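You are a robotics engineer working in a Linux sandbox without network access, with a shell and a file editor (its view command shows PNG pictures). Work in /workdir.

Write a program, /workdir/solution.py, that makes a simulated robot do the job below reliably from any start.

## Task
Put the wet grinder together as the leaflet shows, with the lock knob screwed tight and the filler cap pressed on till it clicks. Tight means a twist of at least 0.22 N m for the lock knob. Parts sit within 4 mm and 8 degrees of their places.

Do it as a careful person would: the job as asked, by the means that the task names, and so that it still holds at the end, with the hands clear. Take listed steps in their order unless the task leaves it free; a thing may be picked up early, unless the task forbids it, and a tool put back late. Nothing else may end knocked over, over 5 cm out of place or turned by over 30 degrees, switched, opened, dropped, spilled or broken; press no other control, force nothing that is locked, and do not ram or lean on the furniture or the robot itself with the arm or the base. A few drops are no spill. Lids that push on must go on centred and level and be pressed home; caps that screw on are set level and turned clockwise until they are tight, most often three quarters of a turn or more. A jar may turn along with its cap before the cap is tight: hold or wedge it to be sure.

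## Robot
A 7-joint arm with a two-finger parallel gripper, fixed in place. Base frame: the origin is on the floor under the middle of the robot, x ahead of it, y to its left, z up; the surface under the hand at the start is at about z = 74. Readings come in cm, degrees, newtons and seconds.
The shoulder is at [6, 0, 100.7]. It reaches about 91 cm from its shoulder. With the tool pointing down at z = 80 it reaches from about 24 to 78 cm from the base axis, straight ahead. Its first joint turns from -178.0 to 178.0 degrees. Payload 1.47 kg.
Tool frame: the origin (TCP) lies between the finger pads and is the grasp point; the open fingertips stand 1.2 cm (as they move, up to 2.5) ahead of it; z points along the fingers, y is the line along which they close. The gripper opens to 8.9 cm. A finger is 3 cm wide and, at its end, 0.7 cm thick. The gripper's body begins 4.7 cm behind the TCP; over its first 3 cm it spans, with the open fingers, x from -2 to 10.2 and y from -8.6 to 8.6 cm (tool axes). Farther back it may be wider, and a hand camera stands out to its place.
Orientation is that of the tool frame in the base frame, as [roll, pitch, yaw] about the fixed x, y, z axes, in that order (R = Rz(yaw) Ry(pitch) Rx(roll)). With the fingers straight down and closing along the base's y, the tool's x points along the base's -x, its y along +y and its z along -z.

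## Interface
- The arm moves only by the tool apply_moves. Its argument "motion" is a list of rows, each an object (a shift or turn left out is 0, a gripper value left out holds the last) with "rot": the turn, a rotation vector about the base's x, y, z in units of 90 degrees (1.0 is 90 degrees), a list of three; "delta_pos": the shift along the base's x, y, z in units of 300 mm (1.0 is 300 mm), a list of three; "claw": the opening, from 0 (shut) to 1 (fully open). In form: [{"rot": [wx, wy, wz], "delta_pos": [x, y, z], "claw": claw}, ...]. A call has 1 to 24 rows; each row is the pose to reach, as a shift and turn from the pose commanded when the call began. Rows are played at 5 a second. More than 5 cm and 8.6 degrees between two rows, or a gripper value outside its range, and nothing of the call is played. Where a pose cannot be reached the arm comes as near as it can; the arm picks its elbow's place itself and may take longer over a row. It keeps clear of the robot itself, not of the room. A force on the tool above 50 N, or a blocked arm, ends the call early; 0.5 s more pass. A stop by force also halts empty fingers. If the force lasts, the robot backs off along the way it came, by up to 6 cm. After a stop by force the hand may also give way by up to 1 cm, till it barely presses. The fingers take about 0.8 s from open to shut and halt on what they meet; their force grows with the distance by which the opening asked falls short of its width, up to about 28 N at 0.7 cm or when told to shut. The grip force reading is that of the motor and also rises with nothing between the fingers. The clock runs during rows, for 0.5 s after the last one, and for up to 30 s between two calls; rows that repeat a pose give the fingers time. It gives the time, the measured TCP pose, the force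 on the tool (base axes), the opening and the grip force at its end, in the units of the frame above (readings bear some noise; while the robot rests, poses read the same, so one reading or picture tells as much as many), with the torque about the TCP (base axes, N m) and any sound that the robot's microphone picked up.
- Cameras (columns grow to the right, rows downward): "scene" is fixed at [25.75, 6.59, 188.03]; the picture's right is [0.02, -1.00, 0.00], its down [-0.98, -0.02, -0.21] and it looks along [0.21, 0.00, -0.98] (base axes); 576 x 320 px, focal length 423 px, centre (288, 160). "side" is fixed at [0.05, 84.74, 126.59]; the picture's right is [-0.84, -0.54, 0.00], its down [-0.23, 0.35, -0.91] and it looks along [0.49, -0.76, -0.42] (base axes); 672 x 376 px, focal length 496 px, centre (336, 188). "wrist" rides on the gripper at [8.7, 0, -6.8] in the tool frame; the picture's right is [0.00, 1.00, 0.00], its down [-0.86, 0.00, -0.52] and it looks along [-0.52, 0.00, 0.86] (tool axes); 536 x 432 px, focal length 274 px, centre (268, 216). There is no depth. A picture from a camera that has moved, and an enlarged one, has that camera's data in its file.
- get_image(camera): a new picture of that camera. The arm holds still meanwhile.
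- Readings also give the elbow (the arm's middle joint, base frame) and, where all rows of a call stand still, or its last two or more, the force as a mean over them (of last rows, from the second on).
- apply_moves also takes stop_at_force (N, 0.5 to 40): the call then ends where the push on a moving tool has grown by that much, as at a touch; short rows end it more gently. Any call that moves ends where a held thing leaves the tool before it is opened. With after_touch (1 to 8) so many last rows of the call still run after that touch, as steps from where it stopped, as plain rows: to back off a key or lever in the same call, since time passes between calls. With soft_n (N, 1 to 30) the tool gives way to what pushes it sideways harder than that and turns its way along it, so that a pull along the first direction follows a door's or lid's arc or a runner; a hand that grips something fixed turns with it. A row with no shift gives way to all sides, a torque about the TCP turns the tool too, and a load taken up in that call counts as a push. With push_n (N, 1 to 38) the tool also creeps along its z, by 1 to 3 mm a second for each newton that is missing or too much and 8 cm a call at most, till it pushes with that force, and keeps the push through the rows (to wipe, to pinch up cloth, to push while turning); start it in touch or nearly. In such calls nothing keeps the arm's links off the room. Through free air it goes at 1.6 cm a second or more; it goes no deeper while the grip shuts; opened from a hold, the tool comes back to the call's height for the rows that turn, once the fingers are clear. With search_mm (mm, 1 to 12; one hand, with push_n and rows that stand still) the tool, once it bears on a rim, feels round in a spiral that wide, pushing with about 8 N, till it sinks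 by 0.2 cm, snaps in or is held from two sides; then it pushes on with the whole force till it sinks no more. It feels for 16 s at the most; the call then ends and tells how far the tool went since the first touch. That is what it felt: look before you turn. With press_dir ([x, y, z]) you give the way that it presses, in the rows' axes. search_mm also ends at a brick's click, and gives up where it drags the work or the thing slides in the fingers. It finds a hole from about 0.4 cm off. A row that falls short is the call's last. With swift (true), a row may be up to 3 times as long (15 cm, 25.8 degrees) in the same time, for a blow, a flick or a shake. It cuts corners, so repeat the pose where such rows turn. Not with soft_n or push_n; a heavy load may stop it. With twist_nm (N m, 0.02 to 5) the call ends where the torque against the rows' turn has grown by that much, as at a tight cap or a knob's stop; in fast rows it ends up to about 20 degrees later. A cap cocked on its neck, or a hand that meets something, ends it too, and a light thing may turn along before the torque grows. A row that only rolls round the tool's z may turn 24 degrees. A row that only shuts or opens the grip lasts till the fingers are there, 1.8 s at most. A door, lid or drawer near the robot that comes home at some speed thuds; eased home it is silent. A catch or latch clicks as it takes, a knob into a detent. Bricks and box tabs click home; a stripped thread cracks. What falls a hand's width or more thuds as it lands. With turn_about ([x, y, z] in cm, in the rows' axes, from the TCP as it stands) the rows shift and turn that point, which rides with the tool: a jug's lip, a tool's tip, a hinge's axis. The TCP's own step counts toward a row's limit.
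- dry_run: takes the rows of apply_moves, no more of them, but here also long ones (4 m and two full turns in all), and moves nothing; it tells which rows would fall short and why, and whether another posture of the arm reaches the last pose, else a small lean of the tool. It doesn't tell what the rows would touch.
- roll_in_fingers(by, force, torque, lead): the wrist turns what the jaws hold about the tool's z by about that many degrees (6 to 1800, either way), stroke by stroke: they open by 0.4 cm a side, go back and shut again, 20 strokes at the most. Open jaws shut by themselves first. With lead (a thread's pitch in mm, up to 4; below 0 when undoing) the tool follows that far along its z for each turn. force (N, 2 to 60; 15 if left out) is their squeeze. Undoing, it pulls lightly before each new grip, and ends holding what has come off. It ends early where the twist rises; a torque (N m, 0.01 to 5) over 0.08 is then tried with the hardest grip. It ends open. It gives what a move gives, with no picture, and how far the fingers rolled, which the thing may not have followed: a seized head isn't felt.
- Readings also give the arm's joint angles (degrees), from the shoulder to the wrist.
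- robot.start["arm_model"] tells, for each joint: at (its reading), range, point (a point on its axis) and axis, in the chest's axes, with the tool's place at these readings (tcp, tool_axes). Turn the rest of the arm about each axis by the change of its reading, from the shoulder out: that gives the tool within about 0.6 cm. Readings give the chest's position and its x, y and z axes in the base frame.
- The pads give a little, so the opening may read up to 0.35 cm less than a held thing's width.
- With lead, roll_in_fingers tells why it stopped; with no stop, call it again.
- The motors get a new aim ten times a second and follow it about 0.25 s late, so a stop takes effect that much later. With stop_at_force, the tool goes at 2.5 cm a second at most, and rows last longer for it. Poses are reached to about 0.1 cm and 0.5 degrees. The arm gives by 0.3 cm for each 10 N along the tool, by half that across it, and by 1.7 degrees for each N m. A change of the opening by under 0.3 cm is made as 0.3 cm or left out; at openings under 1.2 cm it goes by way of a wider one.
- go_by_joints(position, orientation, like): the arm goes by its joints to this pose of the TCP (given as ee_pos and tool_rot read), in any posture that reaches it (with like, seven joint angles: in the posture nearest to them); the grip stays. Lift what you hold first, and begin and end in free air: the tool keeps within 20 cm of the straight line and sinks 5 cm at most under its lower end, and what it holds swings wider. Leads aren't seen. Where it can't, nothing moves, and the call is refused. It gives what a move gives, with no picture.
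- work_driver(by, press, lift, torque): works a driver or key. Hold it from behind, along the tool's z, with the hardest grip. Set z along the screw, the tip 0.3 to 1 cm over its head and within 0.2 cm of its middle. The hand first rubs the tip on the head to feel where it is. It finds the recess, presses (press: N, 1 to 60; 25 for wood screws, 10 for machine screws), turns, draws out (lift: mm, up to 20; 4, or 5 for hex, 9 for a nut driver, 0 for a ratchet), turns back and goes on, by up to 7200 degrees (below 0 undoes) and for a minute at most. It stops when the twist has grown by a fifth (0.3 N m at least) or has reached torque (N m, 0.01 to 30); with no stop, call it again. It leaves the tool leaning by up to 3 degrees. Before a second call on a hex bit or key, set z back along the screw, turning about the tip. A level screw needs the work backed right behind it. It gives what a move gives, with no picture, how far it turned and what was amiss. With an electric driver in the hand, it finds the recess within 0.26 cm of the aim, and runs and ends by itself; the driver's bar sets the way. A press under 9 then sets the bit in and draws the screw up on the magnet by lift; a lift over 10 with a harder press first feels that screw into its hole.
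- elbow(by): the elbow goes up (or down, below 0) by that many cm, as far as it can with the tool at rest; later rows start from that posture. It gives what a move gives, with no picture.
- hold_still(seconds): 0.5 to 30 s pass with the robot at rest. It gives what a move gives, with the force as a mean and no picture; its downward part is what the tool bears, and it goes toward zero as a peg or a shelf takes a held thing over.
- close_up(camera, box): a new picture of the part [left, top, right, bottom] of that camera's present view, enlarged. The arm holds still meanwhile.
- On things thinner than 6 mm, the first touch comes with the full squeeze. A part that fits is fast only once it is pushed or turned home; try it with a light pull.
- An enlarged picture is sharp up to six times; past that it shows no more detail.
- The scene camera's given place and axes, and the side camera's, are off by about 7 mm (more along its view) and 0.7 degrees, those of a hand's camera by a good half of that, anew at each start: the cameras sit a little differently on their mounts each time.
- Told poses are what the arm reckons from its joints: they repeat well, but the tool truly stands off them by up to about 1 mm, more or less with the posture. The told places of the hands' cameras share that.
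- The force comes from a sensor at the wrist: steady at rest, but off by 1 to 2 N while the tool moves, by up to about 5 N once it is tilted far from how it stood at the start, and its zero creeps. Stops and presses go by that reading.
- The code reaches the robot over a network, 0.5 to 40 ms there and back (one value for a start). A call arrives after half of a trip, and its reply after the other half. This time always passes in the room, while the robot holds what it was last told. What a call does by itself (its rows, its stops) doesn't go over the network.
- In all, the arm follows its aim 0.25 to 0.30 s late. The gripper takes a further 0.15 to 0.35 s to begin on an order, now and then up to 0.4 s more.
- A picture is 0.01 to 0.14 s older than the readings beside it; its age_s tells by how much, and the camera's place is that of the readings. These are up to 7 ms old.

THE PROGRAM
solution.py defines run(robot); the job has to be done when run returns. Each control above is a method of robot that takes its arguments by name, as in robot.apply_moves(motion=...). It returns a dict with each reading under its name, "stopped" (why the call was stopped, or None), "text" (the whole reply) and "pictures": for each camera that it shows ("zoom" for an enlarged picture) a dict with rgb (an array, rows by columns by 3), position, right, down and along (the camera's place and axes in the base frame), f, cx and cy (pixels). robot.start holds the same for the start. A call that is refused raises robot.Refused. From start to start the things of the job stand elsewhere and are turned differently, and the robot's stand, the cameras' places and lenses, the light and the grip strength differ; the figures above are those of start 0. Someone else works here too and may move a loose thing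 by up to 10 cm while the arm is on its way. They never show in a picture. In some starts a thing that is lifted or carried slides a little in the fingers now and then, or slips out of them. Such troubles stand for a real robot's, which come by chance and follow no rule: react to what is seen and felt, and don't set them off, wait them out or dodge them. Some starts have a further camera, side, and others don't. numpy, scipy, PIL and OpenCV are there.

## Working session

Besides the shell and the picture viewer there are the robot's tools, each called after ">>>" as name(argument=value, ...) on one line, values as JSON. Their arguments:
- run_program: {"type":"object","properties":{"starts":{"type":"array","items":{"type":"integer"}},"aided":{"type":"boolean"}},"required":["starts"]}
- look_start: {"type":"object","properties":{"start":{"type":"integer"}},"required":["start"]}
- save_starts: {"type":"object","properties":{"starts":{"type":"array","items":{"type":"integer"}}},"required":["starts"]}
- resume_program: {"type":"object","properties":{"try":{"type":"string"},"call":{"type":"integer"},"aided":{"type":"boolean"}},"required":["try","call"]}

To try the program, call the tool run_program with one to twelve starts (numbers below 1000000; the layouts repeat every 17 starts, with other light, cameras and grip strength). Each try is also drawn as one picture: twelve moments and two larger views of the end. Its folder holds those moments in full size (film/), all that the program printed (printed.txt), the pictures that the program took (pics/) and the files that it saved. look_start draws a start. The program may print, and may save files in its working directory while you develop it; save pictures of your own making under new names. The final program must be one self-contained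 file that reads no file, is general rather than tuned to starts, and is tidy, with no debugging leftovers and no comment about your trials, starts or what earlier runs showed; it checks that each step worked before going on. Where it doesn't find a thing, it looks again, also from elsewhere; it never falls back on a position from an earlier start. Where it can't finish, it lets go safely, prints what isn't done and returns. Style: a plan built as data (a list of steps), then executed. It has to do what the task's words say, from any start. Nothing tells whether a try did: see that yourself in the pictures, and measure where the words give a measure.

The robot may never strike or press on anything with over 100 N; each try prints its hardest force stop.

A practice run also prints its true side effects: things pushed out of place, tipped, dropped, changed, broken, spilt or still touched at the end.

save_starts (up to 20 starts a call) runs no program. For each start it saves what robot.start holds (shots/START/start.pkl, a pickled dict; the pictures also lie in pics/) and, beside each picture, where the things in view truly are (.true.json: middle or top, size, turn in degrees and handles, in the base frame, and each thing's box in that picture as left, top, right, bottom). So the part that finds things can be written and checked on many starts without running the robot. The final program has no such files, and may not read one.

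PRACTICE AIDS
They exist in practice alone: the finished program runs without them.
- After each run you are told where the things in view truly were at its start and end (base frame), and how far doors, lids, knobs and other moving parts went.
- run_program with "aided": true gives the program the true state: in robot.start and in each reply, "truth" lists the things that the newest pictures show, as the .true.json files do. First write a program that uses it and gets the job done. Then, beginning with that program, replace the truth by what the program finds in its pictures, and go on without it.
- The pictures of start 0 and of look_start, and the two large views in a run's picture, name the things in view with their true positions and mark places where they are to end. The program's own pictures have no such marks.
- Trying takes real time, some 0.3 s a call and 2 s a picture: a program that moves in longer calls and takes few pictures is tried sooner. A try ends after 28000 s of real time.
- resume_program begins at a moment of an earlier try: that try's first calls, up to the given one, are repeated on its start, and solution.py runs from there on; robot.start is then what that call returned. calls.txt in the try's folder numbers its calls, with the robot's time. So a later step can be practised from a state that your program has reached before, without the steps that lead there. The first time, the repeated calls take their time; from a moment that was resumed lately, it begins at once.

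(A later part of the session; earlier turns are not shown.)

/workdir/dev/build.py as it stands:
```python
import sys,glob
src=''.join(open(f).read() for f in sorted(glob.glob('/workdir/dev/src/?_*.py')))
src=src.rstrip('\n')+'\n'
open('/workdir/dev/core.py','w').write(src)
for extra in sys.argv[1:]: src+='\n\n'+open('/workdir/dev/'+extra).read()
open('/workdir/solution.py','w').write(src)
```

>>> run_program(starts=[105,122])

```text
start 105: the program ran to its end; ended at 1081 s after 626 calls; force stops 0; side effects: none; picture: runs/067_start105/film.png
truly, at the start (base frame, cm): wet grinder middle [25.7, 48.7, 85.6], turned -46.0 degrees; drive ring middle [47.4, 42.4, 75.0], turned -45.0 degrees; grinder drum middle [2.5, 61.4, 79.4], turned -41.0 degrees; nylon washer middle [55.5, 34.3, 75.4], turned -45.0 degrees; roller holder middle [42.1, 35.0, 77.3], turned -45.0 degrees; roller stone middle [30.7, 25.2, 78.2], turned -45.0 degrees; batter wiper middle [35.9, 29.9, 77.7], turned -135.0 degrees; roller stone middle [37.2, 18.6, 78.2], turned -45.0 degrees; batter wiper middle [41.5, 24.2, 77.7], turned -135.0 degrees; pressure plate middle [48.9, 28.8, 75.2], turned -45.0 degrees; steel spring middle [51.5, 37.6, 75.3], turned -45.0 degrees; drum lid middle [18.7, 80.3, 77.9], turned -42.0 degrees; lock knob middle [53.0, 47.4, 75.5], turned -45.0 degrees; filler cap middle [59.5, 40.4, 75.1], turned -45.0 degrees; teal tray middle [44.9, 32.2, 76.7], turned -45.0 degrees
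truly, at the end (base frame, cm): wet grinder middle [25.7, 48.7, 85.6], turned -46.0 degrees; grinder drum middle [22.2, 45.3, 88.1], turned -76.0 degrees; nylon washer middle [22.1, 45.3, 91.3], turned -15.0 degrees; roller holder middle [22.2, 45.3, 89.4], turned -45.0 degrees; roller stone middle [25.8, 41.8, 88.3], turned -43.0 degrees; batter wiper middle [26.4, 49.5, 88.1], turned -45.0 degrees; roller stone middle [18.5, 48.8, 88.3], turned 137.0 degrees; batter wiper middle [17.9, 41.1, 88.1], turned 135.0 degrees; pressure plate middle [22.1, 45.4, 93.2], turned -16.0 degrees; steel spring middle [22.1, 45.2, 94.9], turned -22.0 degrees; drum lid middle [22.2, 45.4, 96.6], turned -57.0 degrees; lock knob middle [22.1, 45.3, 97.0], turned 166.0 degrees; filler cap middle [22.2, 45.4, 100.1], turned 125.0 degrees
place first stone: injected drop
place first stone: the arm was stopped: stopped in row 1: the arm was blocked (arm near the robot's body); the commanded pose is now the measured one
place second stone: injected drop

start 122: the program ran to its end; ended at 1146 s after 640 calls; force stops 0; side effects: none; picture: runs/067_start122/film.png
truly, at the start (base frame, cm): wet grinder middle [25.7, 48.7, 85.6], turned -46.0 degrees; drive ring middle [47.4, 42.4, 75.0], turned -45.0 degrees; grinder drum middle [2.5, 61.4, 79.4], turned -41.0 degrees; nylon washer middle [55.5, 34.3, 75.4], turned -45.0 degrees; roller holder middle [42.1, 35.0, 77.3], turned -45.0 degrees; roller stone middle [30.7, 25.2, 78.2], turned -45.0 degrees; batter wiper middle [35.9, 29.9, 77.7], turned -135.0 degrees; roller stone middle [37.2, 18.6, 78.2], turned -45.0 degrees; batter wiper middle [41.5, 24.2, 77.7], turned -135.0 degrees; pressure plate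 middle [48.9, 28.8, 75.2], turned -45.0 degrees; steel spring middle [51.5, 37.6, 75.3], turned -45.0 degrees; drum lid middle [18.7, 80.3, 77.9], turned -42.0 degrees; lock knob middle [53.0, 47.4, 75.5], turned -45.0 degrees; filler cap middle [59.5, 40.4, 75.1], turned -45.0 degrees; teal tray middle [44.9, 32.2, 76.7], turned -45.0 degrees
truly, at the end (base frame, cm): wet grinder middle [25.7, 48.7, 85.6], turned -46.0 degrees; grinder drum middle [22.1, 45.4, 88.1], turned -82.0 degrees; roller holder middle [22.1, 45.3, 89.4], turned -52.0 degrees; roller stone middle [25.2, 41.2, 88.3], turned -51.0 degrees; batter wiper middle [26.9, 49.0, 88.1], turned -52.0 degrees; roller stone middle [18.9, 49.3, 88.3], turned 129.0 degrees; batter wiper middle [17.4, 41.6, 88.1], turned 128.0 degrees; pressure plate middle [22.1, 45.3, 93.2], turned -18.0 degrees; drum lid middle [22.2, 45.4, 96.6], turned -57.0 degrees; lock knob middle [22.1, 45.3, 97.0], turned 156.0 degrees; filler cap middle [22.2, 45.4, 100.1], turned 131.0 degrees
place first stone: the arm was stopped: stopped in row 10: the arm was blocked (forearm on something outside); the commanded pose is now the measured one
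place second stone: it slipped out of the fingers
place pressure plate: it is not where it was
```

```bash
cd /workdir/dev; grep -n -B14 -A12 "forearm on something" ../runs/067_start122/log.txt | grep -v "   fit" | cut -c1-240 | head -50; grep -n "fit HOLDER\|^STEP" ../runs/067_start122/log.txt | cut -c1-150 | tail -n 60
```

```text
459-   360.8 apply 3  [30.44, 25.29, 84.8] [174.1, -0.3, 135.0] F [0.1, -0.3, -0.2] M [0.04, 0.01, 0.0] w 8.21 0.0 J [-18  -8 -83] 
460-   361.7 apply 2  [30.47, 25.29, 84.4] [174.1, -0.3, 135.0] F [0.3, -0.3, -0.1] M [0.03, 0.05, 0.0] w 8.21 0.0 J [-18  -8 -83] 
461-   362.7 apply 2  [30.46, 25.31, 84.01] [174.1, -0.3, 135.0] F [0.0, -0.2, -0.3] M [0.02, 0.0, 0.01] w 8.21 0.1 J [-18  -8 -83] 
462-   366.7 apply 17 {'stop_at_force': 5} [30.47, 25.28, 79.03] [174.1, -0.3, 135.0] F [0.4, -0.2, -0.2] M [0.03, 0.06, 0.01] w 8.21 0.1 J [-20  -3 -87] 
463-   368.8 apply 2  [30.49, 25.28, 79.05] [174.0, 0.0, 134.9] F [0.1, -0.2, -0.1] M [0.01, 0.04, 0.01] w 7.57 28.2 J [-19  -4 -86] mean force: [0.05, -0.45, -0.16]
465-  HELD first stone pick [-0.81  0.    0.87] seen-held (array([-0.03, -0.02, -0.  ]), array([ 0.  ,  0.38, -0.11]))
466-> lift first stone calls 149 views 55
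467-   371.0 apply 8  [30.43, 25.26, 81.57] [174.0, -0.1, 134.9] F [-0.2, -0.3, -5.5] M [0.05, 0.0, 0.01] w 7.57 27.9 J [-19  -7 -84] 
468-   373.8 apply 11  [30.4, 25.21, 102.52] [174.0, -0.1, 134.9] F [0.0, -0.5, -5.3] M [0.08, 0.03, 0.01] w 7.57 28.0 J [-14  -9 -81] 
469-   378.6 apply 21  [2.64, 61.15, 102.56] [179.9, -0.1, 93.2] F [0.2, -0.1, -5.4] M [0.04, 0.03, 0.0] w 7.57 27.9 J [12 -6  3] 
470-   381.0 apply 9  [2.63, 61.12, 85.45] [179.8, -0.1, 93.2] F [0.2, -0.6, -5.0] M [0.11, 0.03, 0.01] w 7.57 27.4 J [12 -8  5] 
471:   383.5 apply 13  [2.23, 60.92, 83.74] [-179.2, -52.1, 93.2] F [0.8, -1.9, -6.1] M [0.18, 0.07, 0.08] w 7.57 27.7 J [-12 -10  12] the forearm leant on something, up to 67 N hardest press of base, trunk or arm so far: 50 N stops so far:
472-> recover calls 154 views 55
473-> check_hold calls 154 views 55
478-   392.3 apply 15 {'stop_at_force': 12} [1.97, 61.3, 102.61] [-179.0, -50.4, 93.6] F [1.2, -0.3, -5.8] M [0.09, 0.11, 0.13] w 7.57 27.7 J [32 -8  6] the forearm leant on something, up to 12 N hardest press of base, trunk or arm so far: 
479-> check_hold calls 155 views 56
104:   fit HOLDER [19] [42.11 34.93 80.45] y44.9 t0.0 d [ 0.   -0.01  0.13] q0.84
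105:   fit HOLDER [19] [54.   33.87 80.38] y37.7 t0.0 d [-0.1   0.02  0.06] q0.37
106:   fit HOLDER [19] [49.33 29.37 80.33] y50.3 t0.0 d [0.01 0.02 0.01] q0.43
107:   fit HOLDER [19] [43.9  37.94 80.38] y57.5 t0.0 d [-0.04 -0.05  0.07] q0.29
108:   fit HOLDER [19] [30.26 15.2  79.93] y137.1 t0.0 d [-0.07 -0.08  0.01] q0.29
109:   fit HOLDER [19] [36.82 17.66 80.25] y132.9 t0.0 d [-0.01 -0.01 -0.06] q0.67
170:STEP 0 place drive ring robot calls 41
177:   fit HOLDER [20] [42.11 35.07 80.38] y45.1 t0.0 d [0.01 0.02 0.06] q0.97
226:STEP 1 place drum robot calls 73
277:STEP 2 place nylon washer robot calls 103
327:STEP 3 place roller holder robot calls 132
332:   fit HOLDER [41] [42.09 35.02 80.42] y45.0 t0.0 d [-0.02  0.03  0.1 ] q0.84
361:   fit HOLDER [42] [42.08 35.01 80.34] y45.0 t0.0 d [0.04 0.02 0.02] q0.90
368:   fit HOLDER [43] [42.08 35.03 80.34] y-134.9 t0.0 d [ 0.01  0.02 -0.  ] q0.94
369:   fit HOLDER [42, 43] [42.08 35.02 80.32] y-134.9 t0.0 d [-0.    0.   -0.02] q0.90
375:   fit HOLDER [44] [42.08 35.   80.3 ] y-134.9 t0.3 d [-0.02  0.01 -0.02] q0.91
386:   fit HOLDER [46] [ 16.9   39.49 105.03] y-131.8 t0.9 d [ 0.03  0.04 -0.07] q0.73
387:   fit HOLDER [46] [ 16.88  39.45 104.99] y-132.9 t0.3 d [ 0.   -0.   -0.12] q0.67
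388:   fit HOLDER [46] [ 16.87  39.45 104.99] y-132.9 t0.3 d [ 0.   -0.    0.01] q0.65
391:   fit HOLDER [47] [ 22.17  45.36 105.56] y-131.5 t0.3 d [ 0.02  0.02 -0.08] q0.71
392:   fit HOLDER [47] [ 22.15  45.34 105.52] y-132.9 t0.3 d [ 0.   -0.   -0.12] q0.65
393:   fit HOLDER [47] [ 22.15  45.34 105.52] y-132.9 t0.3 d [ 0. -0.  0.] q0.63
403:   fit HOLDER [48] [22.15 45.33 93.02] y-131.4 t0.2 d [ 0.03  0.02 -0.07] q0.64
404:   fit HOLDER [48] [22.12 45.31 92.98] y-132.9 t0.3 d [ 0.   -0.   -0.12] q0.56
405:   fit HOLDER [48] [22.12 45.31 92.96] y-132.9 t0.3 d [ 0.   -0.   -0.02] q0.52
406:   fit HOLDER [48] [22.12 45.31 92.96] y-132.9 t0.3 d [ 0.01 -0.   -0.01] q0.57
413:   fit HOLDER [49] [22.16 45.3  92.43] y-130.1 t0.3 d [-0.03  0.01  0.01] q0.87
415:STEP 4 align roller holder robot calls 168
421:   fit HOLDER [50] [22.13 45.29 92.42] y-130.3 t0.0 d [0.   0.01 0.  ] q0.97
438:   fit HOLDER [51] [22.09 45.32 92.42] y-133.1 t0.0 d [ 0.02 -0.03  0.  ] q0.89
439:STEP 5 place first stone robot calls 188
578:   fit HOLDER [69] [22.14 45.28 92.42] y-140.7 t0.0 d [-0.01  0.02  0.  ] q0.93
609:STEP 6 place second stone robot calls 287
713:   fit HOLDER [88] [22.13 45.29 92.42] y-142.1 t0.0 d [-0.01  0.    0.  ] q0.94
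740:STEP 7 place first wiper robot calls 362
772:   fit HOLDER [96] [22.14 45.3  92.42] y-142.2 t0.0 d [0.01 0.02 0.  ] q0.88
798:STEP 8 place second wiper robot calls 393
830:   fit HOLDER [104] [22.14 45.28 92.42] y-142.1 t0.0 d [ 0.   -0.03  0.  ] q0.81
857:STEP 9 place pressure plate robot calls 426
931:STEP 10 place spring robot calls 465
978:STEP 11 place lock knob robot calls 493
1025:STEP 12 tighten lock knob robot calls 522
1083:STEP 13 place lid robot calls 576
1133:STEP 14 place filler cap robot calls 605
1179:STEP 15 press filler cap robot calls 634
```

```bash
cd /workdir/dev; python build.py; cd ..; awk 'length>120' solution.py; wc -l solution.py; grep -n "open(\|pickle\|truth\|inject" solution.py; python -m pyflakes solution.py 2>&1 | head; cp solution.py dev/clean_068.py
```

```text
1502 solution.py
python3.13: No module named pyflakes
```

>>> run_program(starts=[132,133,134,135,136,137,138,139,140,141,142,143])

```text
start 132: the program ran to its end; ended at 934 s after 545 calls; force stops 0; side effects: none; picture: runs/068_start132/film.png
truly, at the start (base frame, cm): wet grinder middle [60.4, 2.2, 85.6], turned -87.0 degrees; drive ring middle [68.5, -19.1, 75.0], turned -92.0 degrees; grinder drum middle [49.9, 28.8, 79.4], turned -83.0 degrees; nylon washer middle [68.1, -30.6, 75.4], turned -92.0 degrees; roller holder middle [59.5, -20.2, 77.3], turned -92.0 degrees; roller stone middle [44.5, -18.5, 78.2], turned -92.0 degrees; batter wiper middle [51.5, -19.1, 77.7], turned 178.0 degrees; roller stone middle [44.1, -27.8, 78.2], turned -92.0 degrees; batter wiper middle [51.2, -27.1, 77.7], turned 178.0 degrees; pressure plate middle [59.6, -29.5, 75.2], turned -92.0 degrees; steel spring middle [67.8, -25.4, 75.3],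 turned -92.0 degrees; drum lid middle [74.6, 28.2, 77.9], turned -92.0 degrees; lock knob middle [76.0, -19.9, 75.5], turned -92.0 degrees; filler cap middle [75.3, -29.4, 75.1], turned -92.0 degrees
truly, at the end (base frame, cm): wet grinder middle [60.4, 2.2, 85.6], turned -87.0 degrees; drive ring middle [55.5, 2.1, 82.1], turned -47.0 degrees; grinder drum middle [55.5, 2.0, 88.1], turned -106.0 degrees; roller holder middle [55.5, 2.0, 89.4], turned -88.0 degrees; roller stone middle [55.1, 7.0, 88.3], turned 95.0 degrees; batter wiper middle [61.4, 2.3, 88.1], turned -88.0 degrees; roller stone middle [55.8, -3.1, 88.3], turned -85.0 degrees; batter wiper middle [49.5, 1.8, 88.1], turned 92.0 degrees; pressure plate middle [55.5, 2.1, 93.2], turned -68.0 degrees; drum lid middle [55.4, 2.0, 96.6], turned -114.0 degrees; lock knob middle [55.4, 2.0, 97.0], turned -167.0 degrees; filler cap middle [55.4, 2.0, 100.1], turned -48.0 degrees
place pressure plate: it is not where it was

start 133: the program ran to its end; ended at 1092 s after 600 calls; force stops 0; side effects: none; picture: runs/068_start133/film.png
truly, at the start (base frame, cm): wet grinder middle [29.4, 45.5, 85.6], turned -43.0 degrees; drive ring middle [51.2, 37.9, 75.0], turned -44.0 degrees; grinder drum middle [6.1, 57.0, 79.4], turned -41.0 degrees; nylon washer middle [59.5, 30.0, 75.4], turned -44.0 degrees; roller holder middle [46.1, 30.4, 77.3], turned -44.0 degrees; roller stone middle [34.9, 20.3, 78.2], turned -44.0 degrees; batter wiper middle [40.0, 25.2, 77.7], turned -134.0 degrees; roller stone middle [41.6, 13.9, 78.2], turned -44.0 degrees; batter wiper middle [45.7, 19.6, 77.7], turned -134.0 degrees; pressure plate middle [53.0, 24.4, 75.2], turned -44.0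 degrees; steel spring middle [55.4, 33.2, 75.3], turned -44.0 degrees; drum lid middle [21.4, 78.1, 77.9], turned -45.0 degrees; lock knob middle [56.7, 43.0, 75.5], turned -44.0 degrees; filler cap middle [63.4, 36.2, 75.1], turned -44.0 degrees; teal tray middle [48.9, 27.6, 76.7], turned -44.0 degrees
truly, at the end (base frame, cm): wet grinder middle [29.4, 45.5, 85.6], turned -43.0 degrees; grinder drum middle [26.0, 41.9, 88.1], turned -69.0 degrees; roller holder middle [26.0, 41.9, 89.4], turned -42.0 degrees; roller stone middle [29.8, 38.5, 88.3], turned -41.0 degrees; batter wiper middle [30.1, 46.3, 88.1], turned -42.0 degrees; roller stone middle [22.1, 45.2, 88.3], turned 140.0 degrees; batter wiper middle [22.0, 37.4, 88.1], turned 138.0 degrees; pressure plate middle [26.0, 41.9, 93.2], turned -5.0 degrees; steel spring middle [25.9, 41.8, 94.9], turned -17.0 degrees; drum lid middle [26.0, 41.8, 96.6], turned -58.0 degrees; lock knob middle [26.0, 41.8, 97.0], turned -71.0 degrees; filler cap middle [26.0, 41.9, 100.2], turned 129.0 degrees
place roller holder: it does not go on

start 134: the program ran to its end; ended at 863 s after 499 calls; force stops 0; side effects: none; picture: runs/068_start134/film.png
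truly, at the start (base frame, cm): wet grinder middle [50.0, 8.4, 85.6], turned -92.0 degrees; drive ring middle [59.5, -13.8, 75.0], turned -89.0 degrees; grinder drum middle [39.5, 33.7, 79.4], turned -92.0 degrees; nylon washer middle [59.7, -25.3, 75.4], turned -89.0 degrees; roller holder middle [50.5, -15.4, 77.3], turned -89.0 degrees; roller stone middle [35.5, -14.5, 78.2], turned -89.0 degrees; batter wiper middle [42.5, -14.8, 77.7], turned -179.0 degrees; roller stone middle [35.7, -23.8, 78.2], turned -89.0 degrees; batter wiper middle [42.6, -22.8, 77.7], turned -179.0 degrees; pressure plate middle [51.2, -24.6, 75.2], turned -89.0 degrees; steel spring middle [59.1, -20.1, 75.3], turned -89.0 degrees; drum lid middle [65.9, 35.1, 77.9], turned -76.0 degrees; lock knob middle [67.0, -14.2, 75.5], turned -89.0 degrees; filler cap middle [66.9, -23.7, 75.1], turned -89.0 degrees; teal tray middle [50.6, -19.4, 76.7], turned -89.0 degrees
truly, at the end (base frame, cm): wet grinder middle [50.0, 8.4, 85.6], turned -92.0 degrees; drive ring middle [45.1, 8.5, 82.1], turned 6.0 degrees; grinder drum middle [45.2, 8.5, 88.1], turned -134.0 degrees; nylon washer middle [45.1, 8.5, 91.3], turned -66.0 degrees; roller holder middle [45.1, 8.5, 89.4], turned -91.0 degrees; roller stone middle [45.1, 3.4, 88.3], turned -89.0 degrees; batter wiper middle [51.1, 8.4, 88.1], turned -91.0 degrees; roller stone middle [45.1, 13.5, 88.3], turned 91.0 degrees; batter wiper middle [39.1, 8.5, 88.1], turned 89.0 degrees; pressure plate middle [45.0, 8.5, 93.2], turned -51.0 degrees; steel spring middle [44.9, 8.5, 94.9], turned -59.0 degrees; drum lid middle [45.1, 8.5, 96.6], turned -94.0 degrees; lock knob middle [45.1, 8.5, 97.0], turned -117.0 degrees; filler cap middle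 [45.1, 8.5, 100.1], turned 78.0 degrees

start 135: the program ran to its end; ended at 905 s after 525 calls; force stops 0; side effects: none; picture: runs/068_start135/film.png
truly, at the start (base frame, cm): wet grinder middle [42.3, 36.4, 85.6], turned -48.0 degrees; drive ring middle [61.5, 28.3, 75.0], turned -45.0 degrees; grinder drum middle [17.4, 45.6, 79.4], turned -44.0 degrees; nylon washer middle [69.7, 20.2, 75.4], turned -45.0 degrees; roller holder middle [56.2, 20.9, 77.3], turned -45.0 degrees; roller stone middle [44.8, 11.0, 78.2], turned -45.0 degrees; batter wiper middle [50.0, 15.8, 77.7], turned -135.0 degrees; roller stone middle [51.4, 4.5, 78.2], turned -45.0 degrees; batter wiper middle [55.7, 10.1, 77.7], turned -135.0 degrees; pressure plate middle [63.1, 14.7, 75.2], turned -45.0 degrees; steel spring middle [65.6, 23.5, 75.3], turned -45.0 degrees; drum lid middle [33.1, 69.0, 77.9], turned -23.0 degrees; lock knob middle [67.2, 33.2, 75.5], turned -45.0 degrees; filler cap middle [73.7, 26.3, 75.1], turned -45.0 degrees; teal tray middle [59.0, 18.0, 76.7], turned -45.0 degrees
truly, at the end (base frame, cm): wet grinder middle [42.3, 36.4, 85.6], turned -48.0 degrees; drive ring middle [38.6, 33.1, 82.1], turned 92.0 degrees; grinder drum middle [38.7, 33.1, 88.1], turned -73.0 degrees; nylon washer middle [38.6, 33.1, 91.3], turned -16.0 degrees; roller holder middle [38.6, 33.1, 89.4], turned -47.0 degrees; roller stone middle [42.2, 29.5, 88.3], turned -45.0 degrees; batter wiper middle [43.0, 37.2, 88.1], turned -47.0 degrees; roller stone middle [35.0, 36.8, 88.3], turned 135.0 degrees; batter wiper middle [34.3, 29.0, 88.1], turned 133.0 degrees; pressure plate middle [38.6, 33.1, 93.2], turned -11.0 degrees; steel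 spring middle [38.6, 33.1, 94.9], turned -21.0 degrees; drum lid middle [38.7, 33.1, 96.6], turned -42.0 degrees; lock knob middle [38.6, 33.1, 97.0], turned -70.0 degrees; filler cap middle [38.7, 33.1, 100.2], turned -21.0 degrees

start 136: the program ran to its end; ended at 907 s after 528 calls; force stops 0; side effects: none; picture: runs/068_start136/film.png
truly, at the start (base frame, cm): wet grinder middle [49.3, 10.5, 85.6], turned -87.0 degrees; drive ring middle [60.3, -9.6, 75.0], turned -91.0 degrees; grinder drum middle [39.8, 37.6, 79.4], turned -88.0 degrees; nylon washer middle [60.2, -21.1, 75.4], turned -91.0 degrees; roller holder middle [51.3, -10.9, 77.3], turned -91.0 degrees; roller stone middle [36.3, -9.6, 78.2], turned -91.0 degrees; batter wiper middle [43.3, -10.1, 77.7], turned 179.0 degrees; roller stone middle [36.2, -18.9, 78.2], turned -91.0 degrees; batter wiper middle [43.2, -18.1, 77.7], turned 179.0 degrees; pressure plate middle [51.7, -20.1, 75.2], turned -91.0 degrees; steel spring middle [59.7, -15.9, 75.3], turned -91.0 degrees; drum lid middle [63.5, 37.2, 77.9], turned -94.0 degrees; lock knob middle [67.8, -10.2, 75.5], turned -91.0 degrees; filler cap middle [67.4, -19.7, 75.1], turned -91.0 degrees
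truly, at the end (base frame, cm): wet grinder middle [49.3, 10.5, 85.6], turned -87.0 degrees; grinder drum middle [44.4, 10.2, 88.1], turned -130.0 degrees; nylon washer middle [44.3, 10.2, 91.3], turned -59.0 degrees; roller holder middle [44.4, 10.2, 89.4], turned -87.0 degrees; roller stone middle [44.8, 5.1, 88.3], turned -85.0 degrees; batter wiper middle [50.3, 10.6, 88.1], turned -87.0 degrees; roller stone middle [44.0, 15.4, 88.3], turned 95.0 degrees; batter wiper middle [38.4, 9.9, 88.1], turned 93.0 degrees; pressure plate middle [44.3, 10.2, 93.2], turned -55.0 degrees; steel spring middle [44.3, 10.2, 94.9], turned -56.0 degrees; drum lid middle [44.4, 10.3, 96.6], turned -109.0 degrees; lock knob middle [44.3, 10.2, 97.0], turned -112.0 degrees; filler cap middle [44.4, 10.3, 100.1], turned 74.0 degrees
place drum: it is not where it was
place lid: it slipped out of the fingers

start 137: the program ran to its end; ended at 872 s after 503 calls; force stops 0; side effects: none; picture: runs/068_start137/film.png
truly, at the start (base frame, cm): wet grinder middle [45.0, 17.9, 85.6], turned -85.0 degrees; drive ring middle [55.1, -4.4, 75.0], turned -88.0 degrees; grinder drum middle [34.5, 42.5, 79.4], turned -90.0 degrees; nylon washer middle [55.5, -15.9, 75.4], turned -88.0 degrees; roller holder middle [46.2, -6.2, 77.3], turned -88.0 degrees; roller stone middle [31.1, -5.5, 78.2], turned -88.0 degrees; batter wiper middle [38.1, -5.7, 77.7], turned -178.0 degrees; roller stone middle [31.4, -14.8, 78.2], turned -88.0 degrees; batter wiper middle [38.4, -13.7, 77.7], turned -178.0 degrees; pressure plate middle [47.0, -15.4, 75.2], turned -88.0 degrees; steel spring middle [54.8, -10.7, 75.3], turned -88.0 degrees; drum lid middle [59.9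, 45.4, 77.9], turned -85.0 degrees; lock knob middle [62.6, -4.6, 75.5], turned -88.0 degrees; filler cap middle [62.6, -14.1, 75.1], turned -88.0 degrees; teal tray middle [46.3, -10.2, 76.7], turned -88.0 degrees
truly, at the end (base frame, cm): wet grinder middle [45.0, 17.9, 85.6], turned -85.0 degrees; grinder drum middle [40.1, 17.5, 88.1], turned -116.0 degrees; roller holder middle [40.1, 17.5, 89.4], turned -85.0 degrees; roller stone middle [40.7, 12.5, 88.3], turned -83.0 degrees; batter wiper middle [46.1, 18.1, 88.1], turned -85.0 degrees; roller stone middle [39.5, 22.6, 88.3], turned 97.0 degrees; batter wiper middle [34.1, 17.0, 88.1], turned 95.0 degrees; pressure plate middle [40.1, 17.6, 93.2], turned -41.0 degrees; drum lid middle [40.2, 17.6, 96.6], turned -98.0 degrees; filler cap middle [40.2, 17.6, 100.1], turned 73.0 degrees

start 138: the program ran to its end; ended at 909 s after 542 calls; force stops 0; side effects: none; picture: runs/068_start138/film.png
truly, at the start (base frame, cm): wet grinder middle [36.6, -33.9, 85.6], turned -137.0 degrees; drive ring middle [31.8, -58.0, 75.0], turned -135.0 degrees; grinder drum middle [50.9, -12.0, 79.4], turned -135.0 degrees; nylon washer middle [23.7, -66.1, 75.4], turned -135.0 degrees; roller holder middle [24.4, -52.7, 77.3], turned -135.0 degrees; roller stone middle [14.6, -41.3, 78.2], turned -135.0 degrees; batter wiper middle [19.3, -46.5, 77.7], turned 135.0 degrees; roller stone middle [8.0, -47.9, 78.2], turned -135.0 degrees; batter wiper middle [13.6, -52.1, 77.7], turned 135.0 degrees; pressure plate middle [18.2, -59.5, 75.2], turned -135.0 degrees; steel spring middle [27.0, -62.1, 75.3], turned -135.0 degrees; drum lid middle [71.0, -28.5, 77.9], turned -138.0 degrees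; lock knob middle [36.8, -63.6, 75.5], turned -135.0 degrees; filler cap middle [29.8, -70.2, 75.1], turned -135.0 degrees; teal tray middle [21.6, -55.5, 76.7], turned -135.0 degrees
truly, at the end (base frame, cm): wet grinder middle [36.6, -33.9, 85.6], turned -137.0 degrees; grinder drum middle [33.3, -30.3, 88.1], turned -156.0 degrees; roller holder middle [33.2, -30.3, 89.4], turned -137.0 degrees; roller stone middle [36.9, -26.8, 88.3], turned 46.0 degrees; batter wiper middle [37.3, -34.7, 88.1], turned -137.0 degrees; roller stone middle [29.6, -33.9, 88.3], turned -134.0 degrees; batter wiper middle [29.2, -25.9, 88.1], turned 43.0 degrees; pressure plate middle [33.3, -30.2, 93.2], turned -119.0 degrees; steel spring middle [33.2, -30.3, 94.9], turned -116.0 degrees; drum lid middle [33.3, -30.4, 96.6], turned -161.0 degrees; filler cap middle [33.3, -30.4, 100.1], turned -106.0 degrees

start 139: the program ran to its end; ended at 1011 s after 574 calls; force stops 0; side effects: none; picture: runs/068_start139/film.png
truly, at the start (base frame, cm): wet grinder middle [25.7, 48.7, 85.6], turned -46.0 degrees; drive ring middle [47.4, 42.4, 75.0], turned -45.0 degrees; grinder drum middle [2.5, 61.4, 79.4], turned -41.0 degrees; nylon washer middle [55.5, 34.3, 75.4], turned -45.0 degrees; roller holder middle [42.1, 35.0, 77.3], turned -45.0 degrees; roller stone middle [30.7, 25.2, 78.2], turned -45.0 degrees; batter wiper middle [35.9, 29.9, 77.7], turned -135.0 degrees; roller stone middle [37.2, 18.6, 78.2], turned -45.0 degrees; batter wiper middle [41.5, 24.2, 77.7], turned -135.0 degrees; pressure plate middle [48.9, 28.8, 75.2], turned -45.0 degrees; steel spring middle [51.5, 37.6, 75.3], turned -45.0 degrees; drum lid middle [18.7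, 80.3, 77.9], turned -42.0 degrees; lock knob middle [53.0, 47.4, 75.5], turned -45.0 degrees; filler cap middle [59.5, 40.4, 75.1], turned -45.0 degrees; teal tray middle [44.9, 32.2, 76.7], turned -45.0 degrees
truly, at the end (base frame, cm): wet grinder middle [25.7, 48.7, 85.6], turned -46.0 degrees; drive ring middle [22.2, 45.3, 82.1], turned 68.0 degrees; grinder drum middle [22.1, 45.3, 88.1], turned -76.0 degrees; nylon washer middle [22.1, 45.2, 91.3], turned -15.0 degrees; roller holder middle [22.1, 45.3, 89.4], turned -46.0 degrees; roller stone middle [18.5, 48.8, 88.3], turned 137.0 degrees; batter wiper middle [26.5, 49.4, 88.1], turned -46.0 degrees; roller stone middle [25.7, 41.7, 88.3], turned -44.0 degrees; batter wiper middle [17.8, 41.1, 88.1], turned 134.0 degrees; pressure plate middle [22.1, 45.2, 93.2], turned -20.0 degrees; steel spring middle [22.2, 45.3, 94.9], turned 8.0 degrees; drum lid middle [22.1, 45.3, 96.6], turned -58.0 degrees; lock knob middle [22.1, 45.3, 97.0], turned 170.0 degrees; filler cap middle [22.1, 45.3, 100.1], turned 119.0 degrees
place drum: it slipped out of the fingers
place first stone: it slipped out of the fingers
place pressure plate: it is not where it was
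place lid: it slipped out of the fingers

start 140: the program ran to its end; ended at 941 s after 560 calls; force stops 0; side effects: none; picture: runs/068_start140/film.png
truly, at the start (base frame, cm): wet grinder middle [39.0, 39.6, 85.6], turned -48.0 degrees; drive ring middle [62.1, 34.4, 75.0], turned -44.0 degrees; grinder drum middle [16.6, 53.5, 79.4], turned -46.0 degrees; nylon washer middle [70.4, 26.4, 75.4], turned -44.0 degrees; roller holder middle [56.9, 26.9, 77.3], turned -44.0 degrees; roller stone middle [45.7, 16.9, 78.2], turned -44.0 degrees; batter wiper middle [50.8, 21.6, 77.7], turned -134.0 degrees; roller stone middle [52.4, 10.4, 78.2], turned -44.0 degrees; batter wiper middle [56.6, 16.1, 77.7], turned -134.0 degrees; pressure plate middle [63.9, 20.8, 75.2], turned -44.0 degrees; steel spring middle [66.3, 29.6, 75.3], turned -44.0 degrees; drum lid middle [35.9, 72.4, 77.9], turned -49.0 degrees; lock knob middle [67.7, 39.4, 75.5], turned -44.0 degrees; filler cap middle [74.3, 32.6, 75.1], turned -44.0 degrees; teal tray middle [59.8, 24.1, 76.7], turned -44.0 degrees
truly, at the end (base frame, cm): wet grinder middle [39.0, 39.6, 85.6], turned -48.0 degrees; drive ring middle [35.2, 36.4, 82.1], turned -20.0 degrees; grinder drum middle [35.3, 36.4, 88.1], turned -70.0 degrees; nylon washer middle [35.3, 36.4, 91.3], turned -18.0 degrees; roller holder middle [35.3, 36.4, 89.4], turned -50.0 degrees; roller stone middle [38.7, 32.6, 88.3], turned -46.0 degrees; batter wiper middle [39.9, 40.2, 88.1], turned -50.0 degrees; roller stone middle [31.8, 40.1, 88.3], turned 134.0 degrees; batter wiper middle [30.7, 32.5, 88.1], turned 130.0 degrees; pressure plate middle [35.3, 36.4, 93.2], turned -19.0 degrees; steel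 spring middle [35.4, 36.4, 94.9], turned -19.0 degrees; drum lid middle [35.3, 36.4, 96.6], turned -57.0 degrees; filler cap middle [35.3, 36.4, 100.2], turned 3.0 degrees

start 141: the program ran to its end; ended at 876 s after 498 calls; force stops 0; side effects: none; picture: runs/068_start141/film.png
truly, at the start (base frame, cm): wet grinder middle [36.3, 34.4, 85.6], turned -45.0 degrees; drive ring middle [62.5, 28.1, 75.0], turned -45.0 degrees; grinder drum middle [15.6, 47.4, 79.4], turned -45.0 degrees; nylon washer middle [70.6, 20.0, 75.4], turned -45.0 degrees; roller holder middle [57.1, 20.7, 77.3], turned -45.0 degrees; roller stone middle [45.7, 11.0, 78.2], turned -45.0 degrees; batter wiper middle [50.9, 15.7, 77.7], turned -135.0 degrees; roller stone middle [52.2, 4.4, 78.2], turned -45.0 degrees; batter wiper middle [56.5, 10.0, 77.7], turned -135.0 degrees; pressure plate middle [64.0, 14.6, 75.2], turned -45.0 degrees; steel spring middle [66.5, 23.3, 75.3], turned -45.0 degrees; drum lid middle [31.1, 67.8, 77.9], turned -56.0 degrees; lock knob middle [68.2, 33.1, 75.5], turned -45.0 degrees; filler cap middle [74.6, 26.1, 75.1], turned -45.0 degrees; teal tray middle [59.9, 17.9, 76.7], turned -45.0 degrees
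truly, at the end (base frame, cm): wet grinder middle [36.3, 34.4, 85.6], turned -45.0 degrees; grinder drum middle [32.8, 30.9, 88.1], turned -70.0 degrees; roller holder middle [32.8, 30.9, 89.0], turned -38.0 degrees; roller stone middle [37.1, 28.0, 88.4], turned -28.0 degrees; batter wiper middle [36.8, 35.4, 87.8], turned -45.0 degrees; roller stone middle [29.0, 34.3, 88.3], turned 136.0 degrees; batter wiper middle [28.8, 26.4, 87.8], turned 134.0 degrees; pressure plate middle [32.9, 30.9, 93.1], turned -16.0 degrees; drum lid middle [32.7, 31.0, 96.6], turned -77.0 degrees; lock knob middle [32.8, 30.9, 96.9], turned -177.0 degrees; filler cap middle [32.7, 31.0, 100.1], turned -47.0 degrees
place nylon washer: it slipped out of the fingers

start 142: the program ran to its end; ended at 857 s after 495 calls; force stops 0; side effects: none; picture: runs/068_start142/film.png
truly, at the start (base frame, cm): wet grinder middle [37.0, 33.5, 85.6], turned -40.0 degrees; drive ring middle [62.4, 27.0, 75.0], turned -45.0 degrees; grinder drum middle [13.5, 49.5, 79.4], turned -49.0 degrees; nylon washer middle [70.6, 19.0, 75.4], turned -45.0 degrees; roller holder middle [57.2, 19.6, 77.3], turned -45.0 degrees; roller stone middle [45.9, 9.7, 78.2], turned -45.0 degrees; batter wiper middle [51.0, 14.4, 77.7], turned -135.0 degrees; roller stone middle [52.5, 3.1, 78.2], turned -45.0 degrees; batter wiper middle [56.7, 8.8, 77.7], turned -135.0 degrees; pressure plate middle [64.1, 13.5, 75.2], turned -45.0 degrees; steel spring middle [66.6, 22.3, 75.3], turned -45.0 degrees; drum lid middle [32.6, 69.3, 77.9], turned -43.0 degrees; lock knob middle [68.0, 32.0, 75.5], turned -45.0 degrees; filler cap middle [74.6, 25.1, 75.1], turned -45.0 degrees
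truly, at the end (base frame, cm): wet grinder middle [37.0, 33.5, 85.6], turned -40.0 degrees; drive ring middle [33.8, 29.7, 82.1], turned -138.0 degrees; grinder drum middle [33.8, 29.8, 88.1], turned -100.0 degrees; roller holder middle [33.8, 29.7, 89.4], turned -39.0 degrees; roller stone middle [29.7, 32.8, 88.3], turned 143.0 degrees; batter wiper middle [37.6, 34.4, 88.1], turned -39.0 degrees; roller stone middle [37.8, 26.7, 88.3], turned -37.0 degrees; batter wiper middle [30.1, 25.0, 88.1], turned 141.0 degrees; pressure plate middle [33.9, 29.7, 93.2], turned -25.0 degrees; steel spring middle [33.9, 29.7, 94.9], turned -23.0 degrees; drum lid middle [33.8, 29.8, 96.6], turned -70.0 degrees; lock knob middle [33.8, 29.7, 97.0], turned -56.0 degrees; filler cap middle [33.8, 29.8, 100.1], turned -50.0 degrees

start 143: the program ran to its end; ended at 869 s after 507 calls; force stops 0; side effects: none; picture: runs/068_start143/film.png
truly, at the start (base frame, cm): wet grinder middle [52.1, 11.5, 85.6], turned -87.0 degrees; drive ring middle [64.0, -9.8, 75.0], turned -91.0 degrees; grinder drum middle [45.3, 40.8, 79.4], turned -89.0 degrees; nylon washer middle [63.8, -21.3, 75.4], turned -91.0 degrees; roller holder middle [54.9, -11.1, 77.3], turned -91.0 degrees; roller stone middle [40.0, -9.7, 78.2], turned -91.0 degrees; batter wiper middle [47.0, -10.2, 77.7], turned 179.0 degrees; roller stone middle [39.8, -19.0, 78.2], turned -91.0 degrees; batter wiper middle [46.8, -18.2, 77.7], turned 179.0 degrees; pressure plate middle [55.3, -20.3, 75.2], turned -91.0 degrees; steel spring middle [63.4, -16.1, 75.3], turned -91.0 degrees; drum lid middle [70.3, 41.2, 77.9], turned -76.0 degrees; lock knob middle [71.5, -10.4, 75.5],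 turned -91.0 degrees; filler cap middle [71.0, -19.9, 75.1], turned -91.0 degrees
truly, at the end (base frame, cm): wet grinder middle [52.1, 11.5, 85.6], turned -87.0 degrees; grinder drum middle [47.1, 11.2, 88.1], turned -130.0 degrees; roller holder middle [47.1, 11.2, 89.4], turned -87.0 degrees; roller stone middle [47.6, 6.2, 88.3], turned -85.0 degrees; batter wiper middle [53.1, 11.6, 88.1], turned -87.0 degrees; roller stone middle [46.7, 16.3, 88.3], turned 96.0 degrees; batter wiper middle [41.1, 10.9, 88.1], turned 93.0 degrees; pressure plate middle [47.0, 11.2, 93.2], turned -55.0 degrees; drum lid middle [47.2, 11.3, 96.6], turned -91.0 degrees; lock knob middle [47.1, 11.2, 97.0], turned -117.0 degrees; filler cap middle [47.2, 11.3, 100.1], turned 62.0 degrees
place drum: it slipped out of the fingers
```

View /workdir/runs/068_start141/film.png

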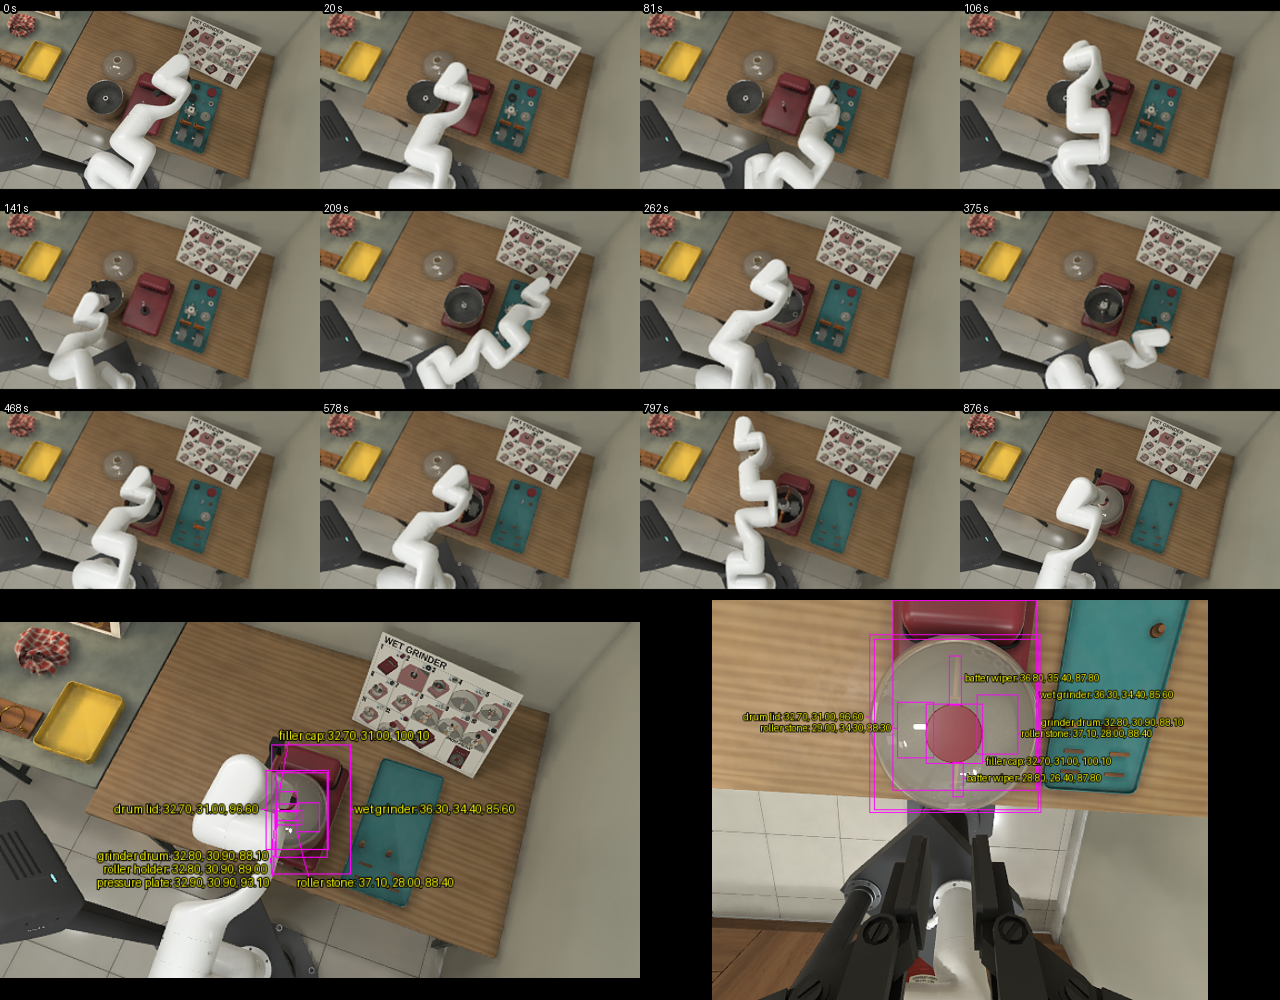

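```bash
cd /workdir/runs/068_start141; ls; ls pics | wc -l; ls pics | head -100 | tr '\n' ' '; sed -n 95,175p calls.txt | tr '\n' ';'; cd /workdir/dev; grep -n "WASHER\|HOLDER" src/b_shapes.py
```

```text
calls.txt
film
film.png
pics
printed.txt
solution.py
238
000_scene.json 000_scene.png 000_side.json 000_side.png 000_wrist.json 000_wrist.png 001_scene.json 001_scene.png 005_zoom.json 005_zoom.png 007_zoom.json 007_zoom.png 009_zoom.json 009_zoom.png 012_zoom.json 012_zoom.png 014_zoom.json 014_zoom.png 017_zoom.json 017_zoom.png 019_zoom.json 019_zoom.png 022_zoom.json 022_zoom.png 026_zoom.json 026_zoom.png 028_zoom.json 028_zoom.png 032_zoom.json 032_zoom.png 035_zoom.json 035_zoom.png 038_zoom.json 038_zoom.png 040_zoom.json 040_zoom.png 043_wrist.json 043_wrist.png 044_zoom.json 044_zoom.png 050_zoom.json 050_zoom.png 058_zoom.json 058_zoom.png 064_zoom.json 064_zoom.png 066_zoom.json 066_zoom.png 080_zoom.json 080_zoom.png 085_wrist.json 085_wrist.png 086_zoom.json 086_zoom.png 089_zoom.json 089_zoom.png 096_zoom.json 096_zoom.png 100_zoom.json 100_zoom.png 102_zoom.json 102_zoom.png 115_zoom.json 115_zoom.png 120_wrist.json 120_wrist.png 121_zoom.json 121_zoom.png 124_zoom.json 124_zoom.png 131_zoom.json 131_zoom.png 135_zoom.json 135_zoom.png 137_zoom.json 137_zoom.png 143_zoom.json 143_zoom.png 147_wrist.json 147_wrist.png 148_zoom.json 148_zoom.png 151_zoom.json 151_zoom.png 158_zoom.json 158_zoom.png 162_zoom.json 162_zoom.png 164_zoom.json 164_zoom.png 167_zoom.json 167_zoom.png 178_zoom.json 178_zoom.png 182_zoom.json 182_zoom.png 186_wrist.json 186_wrist.png 187_zoom.json 187_zoom.png 95 194.2 s apply_moves;96 197.9 s apply_moves;97 200.3 s apply_moves;98 200.3 s get_image;99 200.4 s close_up;100 201.6 s apply_moves;101 203.2 s apply_moves;102 203.2 s close_up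;103 204.4 s apply_moves;104 205.3 s apply_moves;105 206.2 s apply_moves;106 207.4 s apply_moves;107 208.9 s apply_moves;108 209.0 s close_up;109 211.1 s apply_moves;110 212.7 s apply_moves;111 217.4 s apply_moves;112 217.5 s close_up;113 219.2 s apply_moves;114 219.2 s close_up;115 220.7 s apply_moves;116 221.7 s apply_moves;117 223.4 s apply_moves;118 225.1 s apply_moves;119 225.2 s close_up;120 235.3 s apply_moves;121 238.4 s apply_moves;122 238.5 s get_image;123 238.7 s close_up;124 239.9 s apply_moves;125 243.9 s apply_moves;126 243.9 s close_up;127 245.1 s apply_moves;128 246.1 s apply_moves;129 247.0 s apply_moves;130 249.0 s apply_moves;131 251.0 s apply_moves;132 251.1 s close_up;133 253.2 s apply_moves;134 255.6 s apply_moves;135 259.2 s apply_moves;136 259.2 s close_up;137 260.6 s apply_moves;138 260.6 s close_up;139 262.2 s apply_moves;140 262.2 s close_up;141 263.7 s apply_moves;142 264.6 s apply_moves;143 265.6 s apply_moves;144 270.9 s apply_moves;145 276.3 s apply_moves;146 278.8 s apply_moves;147 280.4 s apply_moves;148 282.3 s apply_moves;149 283.6 s apply_moves;150 283.7 s close_up;151 285.1 s apply_moves;152 286.6 s apply_moves;153 288.0 s apply_moves;154 288.0 s close_up;155 290.9 s apply_moves;156 292.6 s apply_moves;157 292.6 s get_image;158 292.8 s close_up;159 294.5 s apply_moves;160 297.9 s apply_moves;161 301.4 s apply_moves;162 301.4 s close_up;163 302.8 s apply_moves;164 303.8 s apply_moves;165 304.7 s apply_moves;166 308.7 s apply_moves;167 310.6 s apply_moves;168 310.6 s close_up;169 312.7 s apply_moves;170 315.1 s apply_moves;171 317.5 s apply_moves;172 317.5 s close_up;173 318.9 s apply_moves;174 318.9 s close_up;175 320.8 s apply_moves;231:WASHER = Kind(washer_outline, PALE, post(1.13, 0, count=8), [post(1.38, 0, -0.5)], 1.3, 2.3, width=2.77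,
233:HOLDER = Kind(holder_outline, PALE, post(1.15, 0, count=8),
```

```bash
cd /workdir/runs/068_start141/pics; python - <<'E'
from PIL import Image, ImageDraw
import glob
fs=[f for f in sorted(glob.glob('*.png')) if 80<=int(f[:3])<=167]
print(fs)
W,H=320,258; n=len(fs); im=Image.new('RGB',(W*5,H*((n+4)//5)))
for k,f in enumerate(fs):
    t=Image.open(f).convert('RGB').resize((W,H)); ImageDraw.Draw(t).text((3,3),f,fill='yellow'); im.paste(t,(k%5*W,k//5*H))
im.save('/workdir/dev/m1.png')
E
```

```text
['080_zoom.png', '085_wrist.png', '086_zoom.png', '089_zoom.png', '096_zoom.png', '100_zoom.png', '102_zoom.png', '115_zoom.png', '120_wrist.png', '121_zoom.png', '124_zoom.png', '131_zoom.png', '135_zoom.png', '137_zoom.png', '143_zoom.png', '147_wrist.png', '148_zoom.png', '151_zoom.png', '158_zoom.png', '162_zoom.png', '164_zoom.png', '167_zoom.png']
```

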